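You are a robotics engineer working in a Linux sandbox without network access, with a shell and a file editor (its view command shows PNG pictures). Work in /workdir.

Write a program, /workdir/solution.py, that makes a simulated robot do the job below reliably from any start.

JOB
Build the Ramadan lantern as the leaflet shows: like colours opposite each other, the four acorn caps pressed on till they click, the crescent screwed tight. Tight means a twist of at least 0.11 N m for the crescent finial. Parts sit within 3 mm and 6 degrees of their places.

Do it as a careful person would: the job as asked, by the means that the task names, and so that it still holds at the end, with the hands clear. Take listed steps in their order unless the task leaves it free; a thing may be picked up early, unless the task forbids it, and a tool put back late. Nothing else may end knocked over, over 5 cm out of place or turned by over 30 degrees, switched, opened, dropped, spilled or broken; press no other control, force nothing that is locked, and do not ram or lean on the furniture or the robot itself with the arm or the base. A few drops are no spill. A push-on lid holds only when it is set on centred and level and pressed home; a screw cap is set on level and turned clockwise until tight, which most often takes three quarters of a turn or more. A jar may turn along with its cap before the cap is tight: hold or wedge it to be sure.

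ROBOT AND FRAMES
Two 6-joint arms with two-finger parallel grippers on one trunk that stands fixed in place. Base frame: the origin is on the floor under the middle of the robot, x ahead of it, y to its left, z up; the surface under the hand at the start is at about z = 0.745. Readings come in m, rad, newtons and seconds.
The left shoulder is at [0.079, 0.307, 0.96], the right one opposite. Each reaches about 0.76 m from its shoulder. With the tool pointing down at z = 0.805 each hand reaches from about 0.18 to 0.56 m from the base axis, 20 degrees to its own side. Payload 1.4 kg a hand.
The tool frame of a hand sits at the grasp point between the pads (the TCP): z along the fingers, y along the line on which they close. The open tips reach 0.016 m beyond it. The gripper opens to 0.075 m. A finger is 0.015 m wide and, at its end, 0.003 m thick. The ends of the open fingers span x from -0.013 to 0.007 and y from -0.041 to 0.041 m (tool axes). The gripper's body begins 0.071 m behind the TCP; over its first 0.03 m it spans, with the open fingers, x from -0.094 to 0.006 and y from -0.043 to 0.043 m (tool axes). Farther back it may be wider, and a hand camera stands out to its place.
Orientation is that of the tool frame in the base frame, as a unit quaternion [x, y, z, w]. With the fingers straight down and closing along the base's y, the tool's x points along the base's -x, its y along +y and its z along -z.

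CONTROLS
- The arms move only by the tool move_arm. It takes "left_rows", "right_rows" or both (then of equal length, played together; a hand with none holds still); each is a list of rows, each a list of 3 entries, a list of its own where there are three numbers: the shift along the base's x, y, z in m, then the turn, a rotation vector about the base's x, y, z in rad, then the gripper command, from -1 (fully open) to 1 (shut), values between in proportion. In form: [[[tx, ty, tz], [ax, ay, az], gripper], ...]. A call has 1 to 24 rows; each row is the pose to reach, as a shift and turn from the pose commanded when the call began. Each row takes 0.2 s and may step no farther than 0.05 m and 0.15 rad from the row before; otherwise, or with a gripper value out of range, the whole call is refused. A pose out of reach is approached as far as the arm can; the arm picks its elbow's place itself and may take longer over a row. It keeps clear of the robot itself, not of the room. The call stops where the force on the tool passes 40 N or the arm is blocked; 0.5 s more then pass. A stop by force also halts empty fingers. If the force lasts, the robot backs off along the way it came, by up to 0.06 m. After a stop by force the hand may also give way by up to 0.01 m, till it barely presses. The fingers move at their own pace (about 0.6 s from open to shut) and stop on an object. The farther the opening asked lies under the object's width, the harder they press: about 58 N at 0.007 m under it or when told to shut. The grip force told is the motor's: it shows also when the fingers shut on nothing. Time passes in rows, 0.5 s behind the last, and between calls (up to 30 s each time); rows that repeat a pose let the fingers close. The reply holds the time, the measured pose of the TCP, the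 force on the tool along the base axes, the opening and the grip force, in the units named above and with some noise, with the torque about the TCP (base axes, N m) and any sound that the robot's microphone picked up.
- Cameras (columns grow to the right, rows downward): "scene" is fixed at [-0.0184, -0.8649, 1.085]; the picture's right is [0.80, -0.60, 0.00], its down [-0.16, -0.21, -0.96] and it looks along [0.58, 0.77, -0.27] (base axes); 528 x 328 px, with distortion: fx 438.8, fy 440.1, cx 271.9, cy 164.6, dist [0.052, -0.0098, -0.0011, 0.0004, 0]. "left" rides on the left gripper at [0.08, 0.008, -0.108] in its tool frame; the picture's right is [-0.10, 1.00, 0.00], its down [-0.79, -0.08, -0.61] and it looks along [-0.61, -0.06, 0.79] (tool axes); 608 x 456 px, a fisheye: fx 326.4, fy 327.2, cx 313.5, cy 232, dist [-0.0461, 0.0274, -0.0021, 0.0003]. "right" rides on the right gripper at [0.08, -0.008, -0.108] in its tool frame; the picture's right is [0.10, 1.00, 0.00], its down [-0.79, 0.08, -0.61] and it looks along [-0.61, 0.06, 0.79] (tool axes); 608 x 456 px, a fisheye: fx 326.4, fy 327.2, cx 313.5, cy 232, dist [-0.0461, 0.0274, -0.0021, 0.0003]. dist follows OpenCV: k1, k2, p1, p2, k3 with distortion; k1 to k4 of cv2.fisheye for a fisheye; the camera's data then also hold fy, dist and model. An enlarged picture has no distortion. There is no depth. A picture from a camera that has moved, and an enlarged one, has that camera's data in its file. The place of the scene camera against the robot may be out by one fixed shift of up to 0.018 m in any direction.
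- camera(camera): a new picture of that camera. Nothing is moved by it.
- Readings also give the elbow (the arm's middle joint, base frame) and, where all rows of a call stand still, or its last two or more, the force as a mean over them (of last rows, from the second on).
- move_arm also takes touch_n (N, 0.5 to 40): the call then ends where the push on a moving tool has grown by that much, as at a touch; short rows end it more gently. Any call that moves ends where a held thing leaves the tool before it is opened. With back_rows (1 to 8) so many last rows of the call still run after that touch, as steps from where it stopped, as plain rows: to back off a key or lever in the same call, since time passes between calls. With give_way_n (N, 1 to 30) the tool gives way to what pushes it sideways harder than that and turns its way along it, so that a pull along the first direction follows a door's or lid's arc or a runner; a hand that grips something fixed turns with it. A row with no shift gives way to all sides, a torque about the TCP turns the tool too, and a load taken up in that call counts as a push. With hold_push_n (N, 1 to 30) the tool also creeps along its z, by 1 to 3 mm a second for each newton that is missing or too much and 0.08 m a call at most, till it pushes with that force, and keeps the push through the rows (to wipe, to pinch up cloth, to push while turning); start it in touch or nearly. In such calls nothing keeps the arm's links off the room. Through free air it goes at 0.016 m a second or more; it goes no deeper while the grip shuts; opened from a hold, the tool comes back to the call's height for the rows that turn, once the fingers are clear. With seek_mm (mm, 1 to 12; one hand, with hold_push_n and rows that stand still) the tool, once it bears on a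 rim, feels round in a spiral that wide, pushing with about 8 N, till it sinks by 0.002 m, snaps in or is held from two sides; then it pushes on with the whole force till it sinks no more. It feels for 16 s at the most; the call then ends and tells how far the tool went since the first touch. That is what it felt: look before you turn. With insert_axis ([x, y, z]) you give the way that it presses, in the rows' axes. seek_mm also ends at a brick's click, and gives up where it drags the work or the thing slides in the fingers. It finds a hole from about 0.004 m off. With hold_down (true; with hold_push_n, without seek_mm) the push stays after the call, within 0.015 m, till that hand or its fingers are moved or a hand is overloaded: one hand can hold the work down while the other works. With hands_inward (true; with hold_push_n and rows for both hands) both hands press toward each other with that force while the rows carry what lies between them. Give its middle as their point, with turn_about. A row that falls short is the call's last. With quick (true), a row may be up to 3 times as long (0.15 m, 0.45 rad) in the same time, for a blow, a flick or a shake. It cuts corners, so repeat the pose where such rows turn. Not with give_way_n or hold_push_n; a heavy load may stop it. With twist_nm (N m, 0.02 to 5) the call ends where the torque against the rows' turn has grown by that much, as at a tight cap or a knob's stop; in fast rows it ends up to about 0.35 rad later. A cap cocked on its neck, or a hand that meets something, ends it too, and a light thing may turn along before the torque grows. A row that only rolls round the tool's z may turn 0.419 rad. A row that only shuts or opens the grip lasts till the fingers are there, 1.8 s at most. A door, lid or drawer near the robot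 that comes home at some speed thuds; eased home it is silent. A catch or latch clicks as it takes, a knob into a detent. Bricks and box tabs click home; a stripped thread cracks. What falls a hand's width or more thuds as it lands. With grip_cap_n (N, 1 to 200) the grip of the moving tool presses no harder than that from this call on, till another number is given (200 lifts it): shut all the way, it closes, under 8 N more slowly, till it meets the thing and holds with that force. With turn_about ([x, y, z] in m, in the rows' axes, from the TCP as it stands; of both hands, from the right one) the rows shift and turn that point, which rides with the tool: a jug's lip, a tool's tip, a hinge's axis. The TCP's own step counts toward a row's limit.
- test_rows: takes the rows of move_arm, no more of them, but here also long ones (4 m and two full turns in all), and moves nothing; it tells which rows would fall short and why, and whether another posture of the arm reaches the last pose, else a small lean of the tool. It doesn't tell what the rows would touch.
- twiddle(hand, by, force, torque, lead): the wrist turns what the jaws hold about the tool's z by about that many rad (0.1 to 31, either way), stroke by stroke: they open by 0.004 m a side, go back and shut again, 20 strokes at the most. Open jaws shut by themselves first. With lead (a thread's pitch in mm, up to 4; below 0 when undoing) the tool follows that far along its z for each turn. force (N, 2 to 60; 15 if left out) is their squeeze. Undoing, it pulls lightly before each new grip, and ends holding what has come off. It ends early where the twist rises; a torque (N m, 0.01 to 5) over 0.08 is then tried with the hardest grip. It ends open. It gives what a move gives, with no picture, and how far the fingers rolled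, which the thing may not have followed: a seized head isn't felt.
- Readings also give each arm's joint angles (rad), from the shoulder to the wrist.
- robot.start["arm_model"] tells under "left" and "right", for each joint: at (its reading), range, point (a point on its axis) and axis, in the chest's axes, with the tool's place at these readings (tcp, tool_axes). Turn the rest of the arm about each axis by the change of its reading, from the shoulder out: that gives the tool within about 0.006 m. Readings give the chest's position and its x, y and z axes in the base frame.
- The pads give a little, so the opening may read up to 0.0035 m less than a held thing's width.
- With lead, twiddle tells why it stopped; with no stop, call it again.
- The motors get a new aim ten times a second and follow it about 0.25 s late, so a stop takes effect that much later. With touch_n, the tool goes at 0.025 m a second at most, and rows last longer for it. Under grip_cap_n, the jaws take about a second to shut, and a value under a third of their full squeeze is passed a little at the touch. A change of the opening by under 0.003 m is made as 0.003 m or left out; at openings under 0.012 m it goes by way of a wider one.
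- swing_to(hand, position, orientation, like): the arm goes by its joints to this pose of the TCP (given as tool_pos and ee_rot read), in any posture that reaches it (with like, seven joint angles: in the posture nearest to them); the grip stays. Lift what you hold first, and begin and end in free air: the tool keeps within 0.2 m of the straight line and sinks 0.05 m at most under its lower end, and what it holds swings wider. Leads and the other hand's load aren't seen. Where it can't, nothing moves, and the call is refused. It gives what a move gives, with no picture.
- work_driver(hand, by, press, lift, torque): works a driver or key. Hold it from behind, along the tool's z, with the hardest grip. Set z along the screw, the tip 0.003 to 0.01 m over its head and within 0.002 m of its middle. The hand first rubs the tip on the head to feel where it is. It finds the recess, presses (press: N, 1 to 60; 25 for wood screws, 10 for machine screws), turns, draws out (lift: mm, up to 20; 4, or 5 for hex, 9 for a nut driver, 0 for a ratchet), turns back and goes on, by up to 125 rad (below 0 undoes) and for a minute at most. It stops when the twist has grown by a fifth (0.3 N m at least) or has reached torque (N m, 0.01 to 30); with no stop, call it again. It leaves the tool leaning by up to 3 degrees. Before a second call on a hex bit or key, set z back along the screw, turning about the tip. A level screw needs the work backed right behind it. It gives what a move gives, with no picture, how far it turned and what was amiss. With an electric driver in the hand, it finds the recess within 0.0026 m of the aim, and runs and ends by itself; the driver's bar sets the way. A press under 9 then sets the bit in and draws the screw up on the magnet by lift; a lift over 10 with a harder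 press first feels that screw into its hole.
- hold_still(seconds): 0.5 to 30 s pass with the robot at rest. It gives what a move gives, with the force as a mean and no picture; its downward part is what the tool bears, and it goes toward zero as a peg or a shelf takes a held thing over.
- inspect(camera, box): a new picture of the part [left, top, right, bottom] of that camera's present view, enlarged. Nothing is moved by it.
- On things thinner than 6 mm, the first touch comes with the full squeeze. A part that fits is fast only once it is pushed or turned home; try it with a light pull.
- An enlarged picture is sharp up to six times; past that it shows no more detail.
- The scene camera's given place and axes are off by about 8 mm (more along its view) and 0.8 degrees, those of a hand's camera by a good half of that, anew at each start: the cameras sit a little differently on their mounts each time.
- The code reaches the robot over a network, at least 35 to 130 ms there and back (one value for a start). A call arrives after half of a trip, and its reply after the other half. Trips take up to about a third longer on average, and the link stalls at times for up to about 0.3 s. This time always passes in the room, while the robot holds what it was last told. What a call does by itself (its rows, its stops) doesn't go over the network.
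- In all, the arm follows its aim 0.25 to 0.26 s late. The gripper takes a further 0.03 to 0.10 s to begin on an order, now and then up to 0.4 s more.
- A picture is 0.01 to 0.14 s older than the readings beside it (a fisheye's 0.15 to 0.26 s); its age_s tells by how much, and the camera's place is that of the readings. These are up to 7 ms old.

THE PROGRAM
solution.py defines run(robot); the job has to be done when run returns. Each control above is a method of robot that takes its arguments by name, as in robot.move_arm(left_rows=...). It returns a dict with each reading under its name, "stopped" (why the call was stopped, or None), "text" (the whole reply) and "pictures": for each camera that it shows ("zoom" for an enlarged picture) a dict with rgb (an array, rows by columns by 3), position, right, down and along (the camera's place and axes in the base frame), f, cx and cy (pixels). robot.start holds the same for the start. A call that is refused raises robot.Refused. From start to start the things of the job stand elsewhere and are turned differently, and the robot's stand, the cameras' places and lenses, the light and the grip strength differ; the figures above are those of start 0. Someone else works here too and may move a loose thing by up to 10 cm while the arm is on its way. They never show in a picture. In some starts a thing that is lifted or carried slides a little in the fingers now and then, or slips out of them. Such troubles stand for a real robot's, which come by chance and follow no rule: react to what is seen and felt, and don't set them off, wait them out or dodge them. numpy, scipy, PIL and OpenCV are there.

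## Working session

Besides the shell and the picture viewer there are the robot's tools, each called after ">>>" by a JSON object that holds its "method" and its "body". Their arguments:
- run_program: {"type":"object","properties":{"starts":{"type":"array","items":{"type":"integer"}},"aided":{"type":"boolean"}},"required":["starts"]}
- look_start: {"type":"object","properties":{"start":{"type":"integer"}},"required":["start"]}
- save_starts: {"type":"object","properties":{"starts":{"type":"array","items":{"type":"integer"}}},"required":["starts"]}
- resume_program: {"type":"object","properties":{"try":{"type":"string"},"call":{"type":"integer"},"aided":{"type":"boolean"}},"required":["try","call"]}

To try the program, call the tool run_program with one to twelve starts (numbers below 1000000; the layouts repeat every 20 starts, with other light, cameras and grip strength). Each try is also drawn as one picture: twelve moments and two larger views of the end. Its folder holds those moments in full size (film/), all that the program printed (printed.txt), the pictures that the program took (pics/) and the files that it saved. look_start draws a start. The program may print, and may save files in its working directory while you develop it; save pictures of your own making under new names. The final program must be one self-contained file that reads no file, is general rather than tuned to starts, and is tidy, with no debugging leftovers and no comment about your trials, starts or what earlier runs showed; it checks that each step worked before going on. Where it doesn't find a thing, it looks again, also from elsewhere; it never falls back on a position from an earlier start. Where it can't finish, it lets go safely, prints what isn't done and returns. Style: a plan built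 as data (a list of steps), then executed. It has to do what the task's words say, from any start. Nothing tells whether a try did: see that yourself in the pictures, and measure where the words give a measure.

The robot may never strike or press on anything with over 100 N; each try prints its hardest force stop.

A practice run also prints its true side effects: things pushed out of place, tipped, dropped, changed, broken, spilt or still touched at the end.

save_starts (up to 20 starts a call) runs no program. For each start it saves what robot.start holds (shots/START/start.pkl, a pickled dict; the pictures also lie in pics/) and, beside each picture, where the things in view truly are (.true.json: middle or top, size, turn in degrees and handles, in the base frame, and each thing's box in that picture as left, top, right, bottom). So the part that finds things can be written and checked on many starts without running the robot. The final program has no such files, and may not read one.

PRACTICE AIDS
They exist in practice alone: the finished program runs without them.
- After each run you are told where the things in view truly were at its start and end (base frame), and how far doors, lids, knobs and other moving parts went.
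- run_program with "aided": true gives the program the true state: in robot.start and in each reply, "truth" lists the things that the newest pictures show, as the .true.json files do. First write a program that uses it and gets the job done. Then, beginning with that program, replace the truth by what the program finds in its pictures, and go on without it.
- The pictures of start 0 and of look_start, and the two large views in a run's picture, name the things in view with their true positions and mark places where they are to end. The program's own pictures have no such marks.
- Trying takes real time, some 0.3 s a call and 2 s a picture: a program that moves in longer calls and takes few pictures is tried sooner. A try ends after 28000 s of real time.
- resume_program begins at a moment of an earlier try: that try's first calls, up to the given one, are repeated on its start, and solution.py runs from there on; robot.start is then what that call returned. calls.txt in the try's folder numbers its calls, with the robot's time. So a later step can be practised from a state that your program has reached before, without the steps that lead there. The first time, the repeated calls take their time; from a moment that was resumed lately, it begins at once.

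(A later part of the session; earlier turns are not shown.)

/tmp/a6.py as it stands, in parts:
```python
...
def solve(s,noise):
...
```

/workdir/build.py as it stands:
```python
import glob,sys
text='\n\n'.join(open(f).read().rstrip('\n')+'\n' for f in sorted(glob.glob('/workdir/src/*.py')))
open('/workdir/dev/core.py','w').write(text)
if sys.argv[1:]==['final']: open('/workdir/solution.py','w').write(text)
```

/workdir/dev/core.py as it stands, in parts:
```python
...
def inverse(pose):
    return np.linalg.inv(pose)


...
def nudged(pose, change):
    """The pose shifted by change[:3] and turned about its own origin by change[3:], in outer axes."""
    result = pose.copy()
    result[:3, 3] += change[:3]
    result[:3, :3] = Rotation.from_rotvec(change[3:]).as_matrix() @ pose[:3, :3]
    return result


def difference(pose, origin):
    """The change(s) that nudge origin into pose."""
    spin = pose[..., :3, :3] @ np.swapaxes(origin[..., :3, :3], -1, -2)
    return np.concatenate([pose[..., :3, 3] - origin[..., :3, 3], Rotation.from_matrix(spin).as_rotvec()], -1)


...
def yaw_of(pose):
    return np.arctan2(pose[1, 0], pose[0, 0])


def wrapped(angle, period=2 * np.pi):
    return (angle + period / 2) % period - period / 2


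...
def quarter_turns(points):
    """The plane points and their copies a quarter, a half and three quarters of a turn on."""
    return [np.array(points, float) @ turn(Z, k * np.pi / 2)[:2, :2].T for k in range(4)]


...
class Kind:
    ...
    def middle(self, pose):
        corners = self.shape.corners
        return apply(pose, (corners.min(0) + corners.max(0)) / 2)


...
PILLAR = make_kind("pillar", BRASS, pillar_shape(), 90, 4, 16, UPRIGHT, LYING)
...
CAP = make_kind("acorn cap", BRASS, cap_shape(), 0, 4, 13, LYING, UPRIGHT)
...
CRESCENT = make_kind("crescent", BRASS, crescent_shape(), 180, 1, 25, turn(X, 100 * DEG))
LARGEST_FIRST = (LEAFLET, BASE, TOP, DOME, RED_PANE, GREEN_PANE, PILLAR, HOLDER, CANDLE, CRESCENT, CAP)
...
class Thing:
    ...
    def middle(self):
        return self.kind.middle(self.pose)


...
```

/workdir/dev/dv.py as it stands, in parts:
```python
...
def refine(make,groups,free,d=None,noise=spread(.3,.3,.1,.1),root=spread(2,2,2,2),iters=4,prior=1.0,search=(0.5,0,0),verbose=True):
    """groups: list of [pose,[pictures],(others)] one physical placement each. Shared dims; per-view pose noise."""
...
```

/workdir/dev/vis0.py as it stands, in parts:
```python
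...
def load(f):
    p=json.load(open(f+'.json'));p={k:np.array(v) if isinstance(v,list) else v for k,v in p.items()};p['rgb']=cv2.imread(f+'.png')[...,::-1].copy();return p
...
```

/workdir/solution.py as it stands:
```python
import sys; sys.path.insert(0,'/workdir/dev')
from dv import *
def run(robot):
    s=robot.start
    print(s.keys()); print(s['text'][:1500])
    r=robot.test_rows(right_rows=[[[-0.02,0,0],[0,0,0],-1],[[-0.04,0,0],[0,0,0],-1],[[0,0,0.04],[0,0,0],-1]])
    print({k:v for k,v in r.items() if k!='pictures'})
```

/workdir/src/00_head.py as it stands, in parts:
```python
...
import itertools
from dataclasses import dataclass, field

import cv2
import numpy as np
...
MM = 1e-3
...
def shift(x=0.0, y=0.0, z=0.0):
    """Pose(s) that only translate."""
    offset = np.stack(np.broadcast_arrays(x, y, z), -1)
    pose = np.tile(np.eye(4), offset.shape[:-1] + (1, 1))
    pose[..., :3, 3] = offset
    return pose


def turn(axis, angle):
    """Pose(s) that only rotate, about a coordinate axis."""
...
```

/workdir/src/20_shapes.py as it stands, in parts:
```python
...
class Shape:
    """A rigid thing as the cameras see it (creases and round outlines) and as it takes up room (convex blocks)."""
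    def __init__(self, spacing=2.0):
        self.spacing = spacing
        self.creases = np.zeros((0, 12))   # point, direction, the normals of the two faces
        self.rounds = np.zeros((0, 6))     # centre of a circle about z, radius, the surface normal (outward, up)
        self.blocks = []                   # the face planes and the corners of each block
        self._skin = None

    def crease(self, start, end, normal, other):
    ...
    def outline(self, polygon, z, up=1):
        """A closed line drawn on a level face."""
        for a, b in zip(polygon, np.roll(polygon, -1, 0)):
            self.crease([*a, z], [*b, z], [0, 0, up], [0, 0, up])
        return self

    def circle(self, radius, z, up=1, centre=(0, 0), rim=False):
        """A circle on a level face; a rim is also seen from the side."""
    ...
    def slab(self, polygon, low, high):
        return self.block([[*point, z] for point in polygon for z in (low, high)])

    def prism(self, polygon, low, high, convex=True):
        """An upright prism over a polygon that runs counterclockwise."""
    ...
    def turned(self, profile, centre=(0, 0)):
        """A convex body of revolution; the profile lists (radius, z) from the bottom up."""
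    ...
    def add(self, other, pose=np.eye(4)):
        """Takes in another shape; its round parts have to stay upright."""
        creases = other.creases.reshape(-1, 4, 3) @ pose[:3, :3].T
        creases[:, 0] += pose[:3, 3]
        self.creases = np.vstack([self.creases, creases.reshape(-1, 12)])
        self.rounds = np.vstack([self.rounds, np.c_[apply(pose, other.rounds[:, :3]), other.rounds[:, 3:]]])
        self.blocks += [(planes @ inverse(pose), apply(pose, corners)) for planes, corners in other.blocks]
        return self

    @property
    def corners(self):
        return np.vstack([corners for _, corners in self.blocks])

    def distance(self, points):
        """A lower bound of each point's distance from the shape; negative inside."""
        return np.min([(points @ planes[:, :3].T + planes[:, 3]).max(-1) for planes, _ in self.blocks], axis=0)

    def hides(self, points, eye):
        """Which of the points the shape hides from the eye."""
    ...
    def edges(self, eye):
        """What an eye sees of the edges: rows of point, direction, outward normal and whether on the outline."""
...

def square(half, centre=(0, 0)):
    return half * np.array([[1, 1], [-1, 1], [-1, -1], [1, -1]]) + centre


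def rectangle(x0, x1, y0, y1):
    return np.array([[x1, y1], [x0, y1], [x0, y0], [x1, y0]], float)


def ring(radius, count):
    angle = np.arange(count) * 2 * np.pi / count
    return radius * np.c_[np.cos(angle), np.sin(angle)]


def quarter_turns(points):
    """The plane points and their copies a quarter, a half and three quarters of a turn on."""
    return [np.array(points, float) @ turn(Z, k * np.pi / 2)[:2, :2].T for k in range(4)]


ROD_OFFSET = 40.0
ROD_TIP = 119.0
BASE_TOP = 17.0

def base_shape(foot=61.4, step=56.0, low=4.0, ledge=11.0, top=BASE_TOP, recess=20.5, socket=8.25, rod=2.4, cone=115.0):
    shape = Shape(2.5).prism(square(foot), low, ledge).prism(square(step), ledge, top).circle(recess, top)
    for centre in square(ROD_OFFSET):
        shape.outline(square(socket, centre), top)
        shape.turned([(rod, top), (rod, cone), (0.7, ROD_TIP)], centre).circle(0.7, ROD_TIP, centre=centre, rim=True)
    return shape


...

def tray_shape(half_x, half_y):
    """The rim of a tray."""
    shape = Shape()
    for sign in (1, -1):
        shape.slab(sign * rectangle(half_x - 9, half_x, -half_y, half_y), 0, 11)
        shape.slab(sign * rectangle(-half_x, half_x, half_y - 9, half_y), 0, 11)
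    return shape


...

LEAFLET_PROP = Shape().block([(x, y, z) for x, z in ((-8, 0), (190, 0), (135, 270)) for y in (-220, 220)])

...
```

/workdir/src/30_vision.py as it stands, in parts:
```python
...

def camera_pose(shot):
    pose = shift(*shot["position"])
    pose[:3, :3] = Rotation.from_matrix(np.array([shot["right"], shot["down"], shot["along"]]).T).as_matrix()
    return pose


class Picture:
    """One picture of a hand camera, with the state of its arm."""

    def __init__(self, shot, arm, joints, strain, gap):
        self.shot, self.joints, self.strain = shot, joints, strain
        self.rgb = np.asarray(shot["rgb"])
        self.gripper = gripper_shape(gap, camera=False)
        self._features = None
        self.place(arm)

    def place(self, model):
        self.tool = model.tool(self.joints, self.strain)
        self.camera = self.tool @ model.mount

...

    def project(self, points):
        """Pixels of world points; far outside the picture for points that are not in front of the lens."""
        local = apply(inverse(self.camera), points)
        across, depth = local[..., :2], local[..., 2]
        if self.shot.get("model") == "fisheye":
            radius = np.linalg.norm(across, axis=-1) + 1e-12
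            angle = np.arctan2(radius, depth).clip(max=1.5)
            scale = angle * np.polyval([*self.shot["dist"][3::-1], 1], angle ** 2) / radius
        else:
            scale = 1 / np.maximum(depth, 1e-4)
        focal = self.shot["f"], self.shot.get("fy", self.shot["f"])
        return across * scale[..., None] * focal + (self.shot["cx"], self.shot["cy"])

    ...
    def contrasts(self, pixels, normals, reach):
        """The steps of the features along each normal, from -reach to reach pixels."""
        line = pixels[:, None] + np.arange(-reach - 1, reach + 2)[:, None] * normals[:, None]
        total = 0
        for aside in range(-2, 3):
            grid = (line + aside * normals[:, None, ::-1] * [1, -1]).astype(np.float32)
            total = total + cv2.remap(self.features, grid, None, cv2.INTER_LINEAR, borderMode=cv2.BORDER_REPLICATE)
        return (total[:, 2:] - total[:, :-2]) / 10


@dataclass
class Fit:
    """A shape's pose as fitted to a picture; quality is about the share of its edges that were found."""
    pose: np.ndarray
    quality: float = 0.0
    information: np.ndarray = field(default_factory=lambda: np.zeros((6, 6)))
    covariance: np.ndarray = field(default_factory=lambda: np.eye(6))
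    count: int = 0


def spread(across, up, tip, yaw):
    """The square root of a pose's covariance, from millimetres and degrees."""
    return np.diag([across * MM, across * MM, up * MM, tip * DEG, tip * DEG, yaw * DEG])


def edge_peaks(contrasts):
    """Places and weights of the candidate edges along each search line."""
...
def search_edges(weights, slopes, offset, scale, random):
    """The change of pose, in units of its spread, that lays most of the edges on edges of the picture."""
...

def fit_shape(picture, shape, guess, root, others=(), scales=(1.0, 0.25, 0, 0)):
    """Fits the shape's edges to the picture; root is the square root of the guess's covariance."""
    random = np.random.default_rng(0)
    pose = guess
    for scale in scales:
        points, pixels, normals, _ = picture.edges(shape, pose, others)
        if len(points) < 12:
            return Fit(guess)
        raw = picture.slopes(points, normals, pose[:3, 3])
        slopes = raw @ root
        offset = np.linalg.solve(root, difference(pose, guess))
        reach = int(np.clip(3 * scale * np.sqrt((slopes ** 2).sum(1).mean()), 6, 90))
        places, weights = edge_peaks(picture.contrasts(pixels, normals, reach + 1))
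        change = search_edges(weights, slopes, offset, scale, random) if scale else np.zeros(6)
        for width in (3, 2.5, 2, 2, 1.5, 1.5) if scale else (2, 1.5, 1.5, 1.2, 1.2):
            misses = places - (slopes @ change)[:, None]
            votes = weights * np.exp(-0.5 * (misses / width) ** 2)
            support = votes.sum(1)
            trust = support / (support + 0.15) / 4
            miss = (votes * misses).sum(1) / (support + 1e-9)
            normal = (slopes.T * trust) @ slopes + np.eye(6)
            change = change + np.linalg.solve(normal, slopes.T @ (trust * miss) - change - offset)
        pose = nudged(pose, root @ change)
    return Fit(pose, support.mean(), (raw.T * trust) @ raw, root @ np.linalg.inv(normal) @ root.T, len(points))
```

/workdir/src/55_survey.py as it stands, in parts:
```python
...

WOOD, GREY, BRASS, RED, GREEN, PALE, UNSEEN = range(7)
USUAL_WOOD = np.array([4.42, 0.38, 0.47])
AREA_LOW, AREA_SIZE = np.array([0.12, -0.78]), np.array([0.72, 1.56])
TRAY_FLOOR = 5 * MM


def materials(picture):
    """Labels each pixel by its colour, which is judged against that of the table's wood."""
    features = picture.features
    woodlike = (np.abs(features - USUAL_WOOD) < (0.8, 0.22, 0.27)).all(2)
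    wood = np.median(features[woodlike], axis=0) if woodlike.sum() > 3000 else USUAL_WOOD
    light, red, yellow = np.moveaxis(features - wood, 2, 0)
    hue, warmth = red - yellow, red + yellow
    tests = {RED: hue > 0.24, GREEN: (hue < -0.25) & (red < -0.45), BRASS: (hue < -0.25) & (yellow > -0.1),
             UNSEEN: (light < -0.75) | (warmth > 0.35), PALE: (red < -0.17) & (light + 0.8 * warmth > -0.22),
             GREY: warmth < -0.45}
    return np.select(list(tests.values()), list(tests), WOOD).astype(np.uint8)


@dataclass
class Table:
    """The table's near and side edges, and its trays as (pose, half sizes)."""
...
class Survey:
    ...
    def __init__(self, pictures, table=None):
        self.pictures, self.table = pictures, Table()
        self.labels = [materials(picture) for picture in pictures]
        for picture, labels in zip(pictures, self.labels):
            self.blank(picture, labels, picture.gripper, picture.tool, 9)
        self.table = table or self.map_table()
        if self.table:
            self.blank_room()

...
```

View /tmp/m.png

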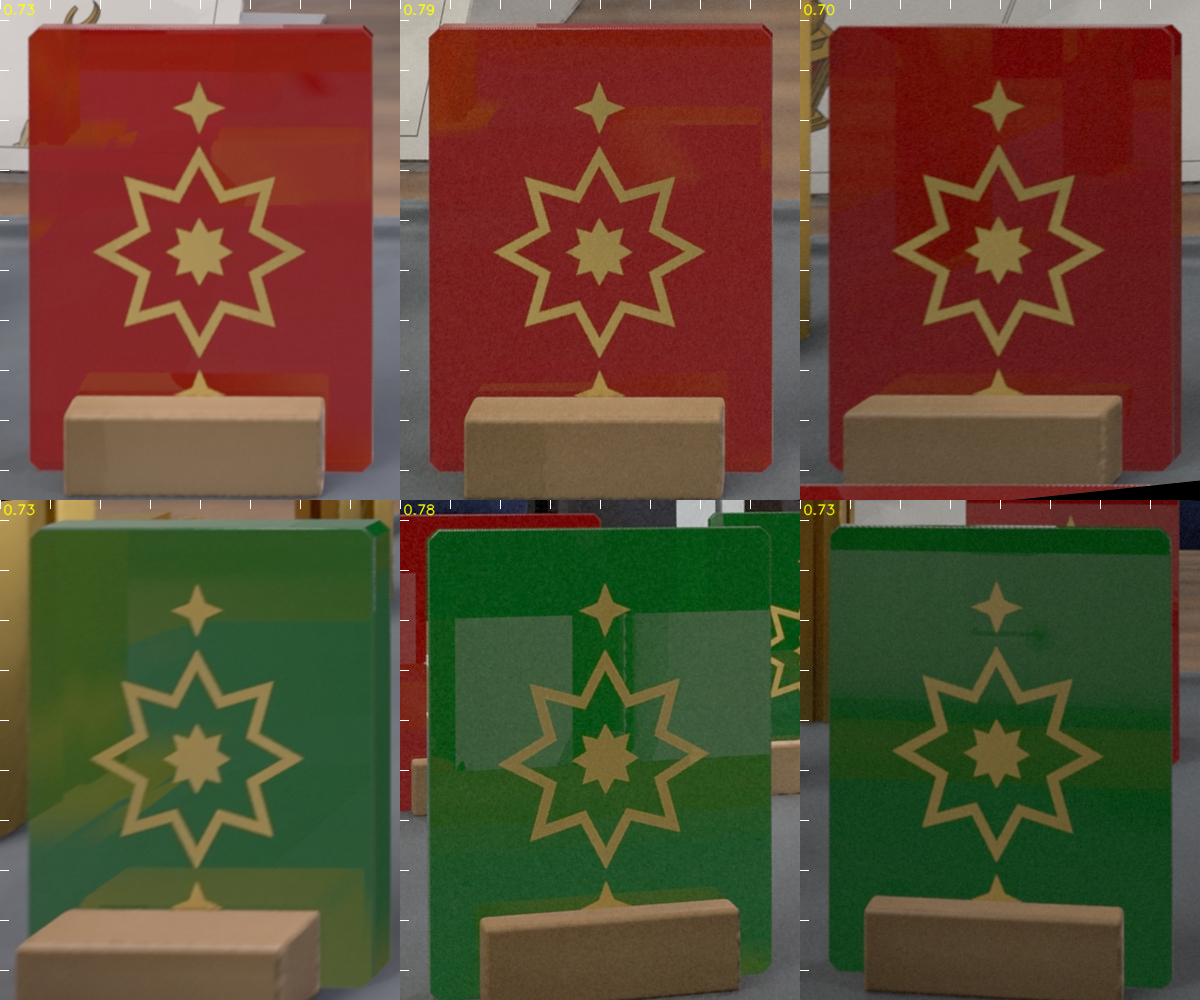

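```bash
cd /workdir && export OMP_NUM_THREADS=1 OPENBLAS_NUM_THREADS=1
python3 - <<'E'
import re
p='/workdir/src/20_shapes.py';s=open(p).read()
a=s.index('def base_shape');b=s.index('def tray_shape')
new='''def base_shape():
    shape = Shape(2.5).prism(square(61.4), 4, 11).prism(square(56), 11, BASE_TOP).circle(20.5, BASE_TOP)
    for centre in square(ROD_OFFSET):
        shape.outline(square(8.25, centre), BASE_TOP)
        shape.turned([(2.4, BASE_TOP), (2.4, 115), (0.7, ROD_TIP)], centre).circle(0.7, ROD_TIP, centre=centre, rim=True)
    return shape


def holder_shape():
    shape = Shape().turned([(19.95, 0.8), (19.95, 18)]).slab(ring(19, 12), 0, 1)
    return shape.circle(19.95, 18, rim=True).circle(19.95, 0.8, -1, rim=True).circle(16.3, 18)


def candle_shape():
    shape = Shape().turned([(15, 3), (15, 46)]).turned([(2, 46), (4.6, 53), (0.4, 62.5)]).slab(ring(14.5, 12), 0, 3)
    return shape.circle(14.9, 46, rim=True).circle(15, 3, -1, rim=True)


def pillar_shape(half=7.8, groove=2.0, core=5.1):
    section = np.vstack(quarter_turns([(half, -groove), (core, -groove), (core, groove), (half, groove), (half, half)]))
    shape = Shape(2.5).prism(section, 0, 95, convex=False).slab(square(core), 0, 95)
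    for post in quarter_turns(rectangle(groove, half, groove, half)):
        shape.slab(post, 0, 95)
    shape.spacing = 0.8
    return shape.outline(section, 95).circle(2.7, 95).circle(2.7, 0, -1)


def pane_shape(half=34.2, height=88.4, cut=1.8):
    face = [(half, cut), (half, height - cut), (half - cut, height), (cut - half, height),
            (-half, height - cut), (-half, cut), (cut - half, 0), (half - cut, 0)]
    star = ring(1, 16) * np.tile([21.3, 12.8], 8)[:, None] + (0, height / 2)
    flat = Shape(2.5).prism(face, -1.5, 1.5).outline(star, 1.6).outline(star, -1.6, -1)
    return Shape().add(flat, turn(X, np.pi / 2))


def top_shape(half=53.8, thick=3.0, collar=27.9, mouth=25.4):
    shape = Shape(2.5).prism(square(half), 0, thick, convex=False).prism(square(collar), thick, 16, convex=False)
    shape.outline(square(mouth), 16)
    for side in quarter_turns(rectangle(mouth, half, -half, half)):
        shape.slab(side, 0, thick)
    for wall in quarter_turns(rectangle(mouth, collar, -collar, collar)):
        shape.slab(wall, 0, 16)
    shape.spacing = 1.0
    for centre in square(ROD_OFFSET):
        shape.circle(3, thick, centre=centre).circle(3, 0, -1, centre)
    return shape


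def cap_shape():
    shape = Shape(0.7).turned([(7.05, 0), (7.42, 4), (7.45, 8), (7.3, 11.5), (6.6, 14.5), (5.05, 16.6), (3.7, 18), (0.3, 20)])
    return shape.circle(7.05, 0, -1, rim=True).circle(3.7, 0, -1)


def dome_shape():
    shape = Shape().prism(square(24.75), 0.5, 9).prism(square(29), 9, 11)
    shape.turned([(19.5, 11), (23.4, 15.5), (26.2, 21.5), (26.2, 27.5), (24.6, 33.5), (22.1, 39.5), (18.4, 45.5), (9.6, 54.5)])
    shape.turned([(9.6, 54.5), (7.5, 59), (7.5, 65.4)]).slab(square(24), 0, 1)
    shape.spacing = 0.8
    return shape.circle(7.5, 65.4, rim=True).turned([(2.5, 65.4), (2.5, 72.3), (1.8, 73.2)]).circle(1.8, 73.2, rim=True)


def crescent_shape(middle=32.0, outer=15.0, bite=36.5, inner=11.5, thick=2.5):
    shape = Shape(1.2).turned([(8.45, 0), (8.45, 10.5), (3.05, 18.4)])
    shape.circle(8.45, 0, -1, rim=True).circle(8.45, 10.5, rim=True).circle(3.9, 0, -1)
    apart = bite - middle
    rise = (outer ** 2 - inner ** 2 + apart ** 2) / (2 * apart)
    horn = np.sqrt(outer ** 2 - rise ** 2)
    back, hollow = [np.c_[radius * np.sin(angles), centre - radius * np.cos(angles)] for radius, centre, angles in (
        (outer, middle, np.linspace(-1, 1, 25) * np.arctan2(horn, -rise)),
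        (inner, bite, np.linspace(-1, 1, 25) * np.arctan2(horn, apart - rise)))]
    moon = Shape(1.2).prism(np.vstack([back, hollow[-2:0:-1]]), -thick, thick, convex=False)
    for i in range(0, 24, 3):
        moon.slab(np.vstack([back[i:i + 4], hollow[[i, i + 3]]]), -thick, thick)
    return shape.add(moon, turn(X, np.pi / 2))


'''
s=s[:a]+new+s[b:]
s=s.replace("LEAFLET_PROP =","RACK = Shape().slab(rectangle(-26, 26, 2, 14), 0, 16).slab(rectangle(-26, 26, -14, -2), 0, 16)\nLEAFLET_PROP =")
open(p,'w').write(s)

p='/workdir/src/55_survey.py';s=open(p).read()
a=s.index('def materials');b=s.index('@dataclass\nclass Table')
s=s[:a]+s[b:]
s=s.replace("WOOD, GREY, BRASS, RED, GREEN, PALE, UNSEEN = range(7)\nUSUAL_WOOD = np.array([4.42, 0.38, 0.47])\n","")
s=s.replace("[materials(picture) for picture in pictures]","[picture.materials.copy() for picture in pictures]")
open(p,'w').write(s)

p='/workdir/src/30_vision.py';s=open(p).read()
s=s.replace('''def camera_pose(shot):''','''WOOD, GREY, BRASS, RED, GREEN, PALE, UNSEEN = range(7)
USUAL_WOOD = np.array([4.42, 0.38, 0.47])


def camera_pose(shot):''')
s=s.replace('''    def __init__(self, shot, arm, joints, strain, gap):
        self.shot, self.joints, self.strain = shot, joints, strain''','''    def __init__(self, shot, model, joints, strain, gap, wood=USUAL_WOOD):
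        self.shot, self.joints, self.strain, self.wood = shot, joints, strain, wood''')
s=s.replace('''        self._features = None
        self.place(arm)''','''        self.place(model)''')
a=s.index('    @property\n    def features');b=s.index('    def project')
s=s[:a]+'''    @cached_property
    def features(self):
        """Log brightness, redness and yellowness, which the strength of the light leaves alone."""
        logs = np.log(cv2.GaussianBlur(self.rgb.astype(np.float32), (0, 0), 0.8) + 12)
        return np.dstack([logs.mean(2), 1.5 * (logs[..., 0] - logs[..., 1]), 1.5 * (logs[..., 1] - logs[..., 2])])

    def measure_wood(self):
        woodlike = (np.abs(self.features - USUAL_WOOD) < (0.8, 0.22, 0.27)).all(2)
        if woodlike.sum() > 10000:
            self.wood = np.median(self.features[woodlike], axis=0)
        return self.wood

    @cached_property
    def materials(self):
        """Labels each pixel by its colour, which is judged against that of the table's wood."""
        light, red, yellow = np.moveaxis(self.features - self.wood, 2, 0)
        hue, warmth = red - yellow, red + yellow
        tests = {RED: hue > 0.24, GREEN: (hue < -0.25) & (red < -0.45), BRASS: (hue < -0.25) & (yellow > -0.1),
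                 UNSEEN: (light < -0.75) | (warmth > 0.35), PALE: (red < -0.17) & (light + 0.8 * warmth > -0.22),
                 GREY: warmth < -0.45}
        return np.select(list(tests.values()), list(tests), WOOD).astype(np.uint8)

'''+s[b:]
s=s.replace('''        return (total[:, 2:] - total[:, :-2]) / 10
''','''        return (total[:, 2:] - total[:, :-2]) / 10

    def plausible(self, pixels, normals, reach, outline, colour):
        """How well the colours on either side suit an edge of the thing, from -reach to reach pixels."""
        line = (pixels[:, None] + np.arange(-reach - 4, reach + 5)[:, None] * normals[:, None]).astype(np.float32)
        share = ndimage.uniform_filter1d(cv2.remap((self.materials == colour).astype(np.float32), line, None, cv2.INTER_LINEAR), 5)
        inside, outside = share[:, :-8], share[:, 8:]
        return np.where(outline[:, None], (0.35 + 0.65 * inside) * (1 - 0.35 * outside), 0.35 + 0.325 * (inside + outside))
''')
s=s.replace("def fit_shape(picture, shape, guess, root, others=(), scales=(1.0, 0.25, 0, 0)):","def fit_shape(picture, shape, guess, root, others=(), scales=(1.0, 0.25, 0, 0), colour=None):")
s=s.replace("points, pixels, normals, _ = picture.edges(shape, pose, others)\n        if len(points) < 12","points, pixels, normals, outline = picture.edges(shape, pose, others)\n        if len(points) < 12")
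s=s.replace("        change = search_edges(","        if colour is not None:\n            weights = weights * picture.plausible(pixels, normals, reach, outline, colour)\n        change = search_edges(")
open(p,'w').write(s)
p='/workdir/src/00_head.py';s=open(p).read()
s=s.replace("from dataclasses import dataclass, field\n","from dataclasses import dataclass, field\nfrom functools import cached_property\n");open(p,'w').write(s)
p='/workdir/src/20_shapes.py';s=open(p).read()
s=s.replace("        self._skin = None\n","")
a=s.index("    @property\n    def skin");b=s.index("def square(")
s=s[:a]+'''    @cached_property
    def skin(self):
        """Points spread over the surface, a few millimetres apart."""
        low, high = self.corners.min(0), self.corners.max(0)
        step = max(2.5 * MM, (high - low).max() / 35)
        axes = [np.linspace(a, b, int((b - a) / step) + 2) for a, b in zip(low, high)]
        grid = np.stack(np.meshgrid(*axes), -1).reshape(-1, 3)
        found = [self.corners, self.creases[:, :3]]
        for planes, _ in self.blocks:
            heights = grid @ planes[:, :3].T + planes[:, 3]
            near = np.abs(heights.max(1)) < 0.6 * step
            points = grid[near] - heights[near].max(1)[:, None] * planes[heights[near].argmax(1), :3]
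            found.append(points[(points @ planes[:, :3].T + planes[:, 3]).max(1) < 0.1 * MM])
        points = np.vstack(found)
        return points[np.unique((points / (2.5 * MM)).round(), axis=0, return_index=True)[1]]


'''+s[b:]
open(p,'w').write(s)
E
python3 build.py
cat > /tmp/h0.py <<'E'
# ground truth poses for close-ups
import sys; sys.path.insert(0,'/workdir/dev')
from dv import *
from PIL import Image
K={k.name:k for k in LARGEST_FIRST};D=[]
for s in (3,5,11):
    out,loose,table,lan=pickle.load(open(f'/workdir/runs/015_start{s}/log.pkl','rb'))
    wood={}
    for h in ('left','right'):
        W=[]
        for f in sorted(glob.glob(f'/workdir/runs/015_start{s}/pics/*_{h}.png'))[:7]:
            p=Picture.__new__(Picture);p.rgb=np.array(Image.open(f).convert('RGB'));p.wood=USUAL_WOOD;W.append(p.measure_wood())
        wood[h]=np.median(W,0);print(s,h,wood[h],np.std(W,0))
    for n,pose,pics in out:
        k=K[n];oth=[(K[m].shape,q) for m,q in loose if np.abs(q-pose).max()>1e-6]
        for p in pics: p.wood=wood['left' if pose[1,3]>lan[1,3] else 'right']
        rng=np.random.default_rng(1);C=[];mid=k.middle(pose)
        for i in range(24):
            yaw=rng.uniform(0,6.28) if k in (CAP,CRESCENT,PILLAR) else rng.normal()*.2
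            g=shift(*(rng.normal(size=3)*[.004,.004,.001]))@shift(*mid)@turn(Z,yaw)@shift(*-mid)@pose
            f=fit_shape(pics[i%4],k.shape,g,spread(5,3,12 if k is CRESCENT else 2,15),oth,colour=k.colour);C.append(f)
        C.sort(key=lambda f:-f.quality);best=None
        for c in C[:5]:
            g=[c.pose,pics,oth];_,F=refine(lambda:k.shape,[g],[],{} or None,root=spread(1.5,2,2,2),iters=3,verbose=False)
            q=np.mean([f.quality for f in F[0]])
            if best is None or q>best[0]: best=q,g[0],[round(float(f.quality),2) for f in F[0]]
        print(n,best[2],'err',(k.middle(best[1])-mid)*1e3,'tip',round(np.degrees(np.arccos(best[1][2,2])),1))
        D.append((n,pose,best[1],pics,[(m,q) for m,q in loose if np.abs(q-pose).max()>1e-6]))
for d in D:
    for p in d[3]: p.__dict__.pop('features',None);p.__dict__.pop('materials',None)
pickle.dump(D,open('/tmp/close.pkl','wb'))
E
time python3 /tmp/h0.py
```

```text
3 left [4.603 0.399 0.305] [0.049 0.007 0.014]
3 right [4.583 0.433 0.468] [0.025 0.009 0.013]
dome [0.71, 0.67, 0.67, 0.66] err [-0.919  1.181  1.597] tip 0.5
acorn cap [0.86, 0.83, 0.77, 0.78] err [-1.252 -1.027  2.487] tip 89.0
candle [0.88, 0.74, 0.67, 0.63] err [ 1.238  0.312 -0.681] tip 0.5
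acorn cap [0.76, 0.88, 0.81, 0.81] err [ 0.393 -1.676  1.856] tip 89.3
top plate [0.83, 0.74, 0.69, 0.66] err [-1.518 -2.191  0.32 ] tip 0.2
crescent [0.76, 0.82, 0.8, 0.8] err [ 2.175 -0.761 -0.724] tip 100.1
candle holder [0.87, 0.86, 0.85, 0.84] err [0.531 0.027 0.31 ] tip 0.3
pillar [0.72, 0.23, 0.67, 0.69] err [-0.789  0.233  0.331] tip 0.3
red pane [0.68, 0.69, 0.63, 0.6] err [-4.091  3.312  1.777] tip 0.6
green pane [0.58, 0.6, 0.63, 0.68] err [0.328 4.81  2.901] tip 0.5
5 left [4.576 0.395 0.415] [0.041 0.008 0.02 ]
5 right [4.51  0.396 0.462] [0.067 0.005 0.007]
crescent [0.74, 0.81, 0.83, 0.83] err [-0.328  4.317  2.016] tip 89.8
acorn cap [0.78, 0.84, 0.83, 0.7] err [1.036 6.558 0.912] tip 90.3
acorn cap [0.86, 0.71, 0.0, 0.77] err [-1.116 -0.11  -0.21 ] tip 90.0
dome [0.7, 0.67, 0.73, 0.73] err [-2.637 -0.708  0.297] tip 0.5
candle [0.83, 0.79, 0.68, 0.64] err [ 0.675  0.353 -1.91 ] tip 0.7
top plate [0.86, 0.76, 0.67, 0.72] err [-0.7    0.009 -0.332] tip 0.3
candle holder [0.84, 0.9, 0.86, 0.89] err [0.708 0.515 0.007] tip 0.1
pillar [0.7, 0.67, 0.36, 0.78] err [0.398 0.902 0.169] tip 0.1
green pane [0.65, 0.57, 0.53, 0.7] err [-0.265  0.447  0.325] tip 0.1
red pane [0.73, 0.72, 0.71, 0.58] err [-5.978  1.496  0.62 ] tip 0.4
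11 left [4.348 0.382 0.394] [0.054 0.012 0.019]
11 right [4.432 0.401 0.427] [0.049 0.004 0.009]
acorn cap [0.82, 0.82, 0.7, 0.86] err [0.808 0.634 0.947] tip 88.8
dome [0.74, 0.7, 0.68, 0.64] err [-2.893  0.115  0.797] tip 0.7
acorn cap [0.73, 0.81, 0.8, 0.71] err [ 2.389 -3.441 -0.63 ] tip 89.3
crescent [0.66, 0.73, 0.24, 0.79] err [ 1.59   1.703 -1.786] tip 99.7
candle [0.74, 0.75, 0.71, 0.69] err [-0.381  0.499 -1.449] tip 1.2
top plate [0.78, 0.72, 0.72, 0.78] err [ 1.391 -0.823 -1.04 ] tip 0.2
candle holder [0.86, 0.86, 0.83, 0.86] err [0.951 3.395 0.151] tip 0.2
pillar [0.71, 0.69, 0.69, 0.74] err [-1.09   2.555 -0.464] tip 0.1
red pane [0.68, 0.67, 0.64, 0.66] err [-7.621 -2.889  1.088] tip 0.2
green pane [0.73, 0.67, 0.63, 0.62] err [-3.164  0.976  0.948] tip 0.3
real	2m7.418s
user	2m4.030s
sys	0m2.294s
```

```bash
cd /workdir && export OMP_NUM_THREADS=1 OPENBLAS_NUM_THREADS=1
cat > /tmp/h1.py <<'E'
import sys; sys.path.insert(0,'/workdir/dev')
from dv import *
K={k.name:k for k in LARGEST_FIRST};D=pickle.load(open('/tmp/close.pkl','rb'));rng=np.random.default_rng(0)
def err(k,P,T):
    d=np.linalg.norm(k.middle(P)-k.middle(T))*1e3;a=np.degrees(np.arccos(np.clip(P[:3,2]@T[:3,2],-1,1)))
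    y=abs(np.degrees(wrapped(yaw_of(inverse(T)@P),k.period))) if k.period else 0
    return d,max(a,y)
R={}
t0=time.time();n=0
for name,pose,T,pics,oth in D:
    k=K[name];oth=[(K[m].shape,q) for m,q in oth]
    for p in pics:
        q0=fit_shape(p,k.shape,T,spread(.5,.5,.5,.5),oth,(0,0)).quality
        if q0<.5: continue
        for i in range(3):
            mid=k.middle(T);e=np.r_[rng.normal(size=3)*[.004,.004,.0015],0,0,rng.normal()*.15]
            g=shift(*e[:3])@shift(*mid)@turn(Z,e[5])@shift(*-mid)@T
            for col in (None,k.colour):
                f=fit_shape(p,k.shape,g,spread(5,2,1.5,10),oth,colour=col);d,a=err(k,f.pose,T);n+=1
                R.setdefault((name,col is not None),[]).append((d,a,f.quality))
for key,v in sorted(R.items()):
    v=np.array(v);ok=(v[:,0]<2)&(v[:,1]<3);print(key,len(v),'ok %.2f'%ok.mean(),'med',np.median(v[ok,:2],0),'q ok',np.percentile(v[ok,2],[0,50]),'q bad',np.percentile(v[~ok,2],[50,100]) if (~ok).any() else '')
print((time.time()-t0)/n)
E
time python3 /tmp/h1.py
```

```text
('acorn cap', False) 63 ok 0.86 med [0.823 0.613] q ok [0.653 0.826] q bad [0.781 0.801]
('acorn cap', True) 63 ok 0.81 med [0.826 0.597] q ok [0.576 0.786] q bad [0.664 0.742]
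('candle', False) 30 ok 1.00 med [0.986 0.69 ] q ok [0.662 0.741] q bad 
('candle', True) 30 ok 1.00 med [1.013 0.715] q ok [0.33  0.488] q bad 
('candle holder', False) 30 ok 1.00 med [0.782 0.179] q ok [0.821 0.86 ] q bad 
('candle holder', True) 30 ok 1.00 med [0.844 0.193] q ok [0.388 0.755] q bad 
('crescent', False) 33 ok 0.91 med [0.736 0.212] q ok [0.667 0.806] q bad [0.427 0.568]
('crescent', True) 33 ok 0.94 med [0.866 0.204] q ok [0.504 0.668] q bad [0.255 0.364]
('dome', False) 36 ok 0.97 med [0.673 0.338] q ok [0.579 0.686] q bad [0.445 0.445]
('dome', True) 36 ok 0.97 med [0.647 0.346] q ok [0.467 0.597] q bad [0.272 0.272]
('green pane', False) 33 ok 0.64 med [0.731 0.329] q ok [0.524 0.663] q bad [0.553 0.703]
('green pane', True) 33 ok 0.64 med [0.74  0.281] q ok [0.48 0.54] q bad [0.485 0.554]
('pillar', False) 30 ok 0.43 med [0.939 0.37 ] q ok [0.666 0.698] q bad [0.566 0.644]
('pillar', True) 30 ok 0.77 med [0.798 0.331] q ok [0.416 0.543] q bad [0.425 0.574]
('red pane', False) 36 ok 0.92 med [0.727 0.307] q ok [0.577 0.684] q bad [0.563 0.581]
('red pane', True) 36 ok 0.92 med [0.731 0.238] q ok [0.484 0.609] q bad [0.571 0.573]
('top plate', False) 36 ok 0.89 med [1.054 0.167] q ok [0.487 0.731] q bad [0.659 0.662]
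('top plate', True) 36 ok 0.86 med [1.066 0.175] q ok [0.612 0.66 ] q bad [0.607 0.609]
0.07475985263101187
real	0m49.390s
user	0m48.004s
sys	0m1.225s
```

```bash
cd /workdir && export OMP_NUM_THREADS=1 OPENBLAS_NUM_THREADS=1
python3 - <<'E'
p='/workdir/src/30_vision.py';s=open(p).read()
a=s.index('def fit_shape')
s=s[:a]+'''def fit_once(picture, shape, pose, guess, root, others, colour, scales, random):
    """Searches from one starting pose, over so many spreads in each round."""
    for scale in scales:
        points, pixels, normals, outline = picture.edges(shape, pose, others)
        if len(points) < 12:
            return Fit(guess, covariance=root @ root.T)
        raw = picture.slopes(points, normals, pose[:3, 3])
        slopes = raw @ root
        offset = np.linalg.solve(root, difference(pose, guess))
        reach = int(np.clip(3 * scale * np.sqrt((slopes ** 2).sum(1).mean()), 6, 90))
        places, weights = edge_peaks(picture.contrasts(pixels, normals, reach + 1))
        change = np.zeros(6)
        if scale:
            suited = 1 if colour is None else picture.plausible(pixels, normals, reach, outline, colour)
            change = search_edges(weights * suited, slopes, offset, scale, random)
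        for width in (3, 2.5, 2, 2, 1.5, 1.5) if scale else (2, 1.5, 1.5, 1.2, 1.2):
            misses = places - (slopes @ change)[:, None]
            votes = weights * np.exp(-0.5 * (misses / width) ** 2)
            support = votes.sum(1)
            trust = support / (support + 0.15) / 4
            miss = (votes * misses).sum(1) / (support + 1e-9)
            normal = (slopes.T * trust) @ slopes + np.eye(6)
            change = change + np.linalg.solve(normal, slopes.T @ (trust * miss) - change - offset)
        pose = nudged(pose, root @ change)
    return Fit(pose, support.mean(), root @ np.linalg.inv(normal) @ root.T, len(points), np.linalg.norm(change + offset))


def fit_shape(picture, shape, guess, root, others=(), colour=None, tries=3):
    """Fits the shape's edges to the picture; root is the square root of the guess's covariance."""
    random = np.random.default_rng(0)
    starts = [guess] + [nudged(guess, root @ random.normal(size=6) * 0.7) for _ in range(tries - 1)]
    best = max((fit_once(picture, shape, start, guess, root, others, colour, (1, 0.25, 0, 0), random) for start in starts),
               key=Fit.merit)
    again = [fit_once(picture, shape, best.pose, guess, root, others, None, (scale, 0, 0), random) for scale in (0.5, 0.2)]
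    return max([best] + again, key=Fit.merit)
'''
s=s.replace('''    information: np.ndarray = field(default_factory=lambda: np.zeros((6, 6)))
''','').replace('''    count: int = 0
''','''    count: int = 0
    surprise: float = 0.0

    def merit(self):
        return self.quality - 0.002 * self.surprise ** 2
''')
open(p,'w').write(s)
p='/tmp/h1.py';s=open(p).read()
s=s.replace("fit_shape(p,k.shape,T,spread(.5,.5,.5,.5),oth,(0,0))","fit_once(p,k.shape,T,T,spread(.5,.5,.5,.5),oth,None,(0,0),None)").replace("(None,k.colour)","(k.colour,)").replace("range(3)","range(4)").replace("colour=col)","colour=col,tries=4)")
open(p,'w').write(s)
E
python3 build.py; time python3 /tmp/h1.py
```

```text
('acorn cap', True) 84 ok 0.87 med [0.95  0.613] q ok [0.737 0.834] q bad [0.785 0.791]
('candle', True) 40 ok 1.00 med [0.965 0.704] q ok [0.66  0.744] q bad 
('candle holder', True) 40 ok 1.00 med [0.778 0.172] q ok [0.822 0.861] q bad 
('crescent', True) 44 ok 1.00 med [0.81  0.217] q ok [0.669 0.806] q bad 
('dome', True) 48 ok 1.00 med [0.647 0.332] q ok [0.641 0.693] q bad 
('green pane', True) 44 ok 0.73 med [0.722 0.313] q ok [0.606 0.665] q bad [0.679 0.711]
('pillar', True) 40 ok 0.88 med [0.932 0.357] q ok [0.669 0.7  ] q bad [0.633 0.774]
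('red pane', True) 48 ok 0.98 med [0.808 0.307] q ok [0.578 0.684] q bad [0.671 0.671]
('top plate', True) 48 ok 0.92 med [1.022 0.161] q ok [0.663 0.739] q bad [0.663 0.666]
0.34803252974781423
real	2m32.239s
user	2m29.454s
sys	0m2.505s
```

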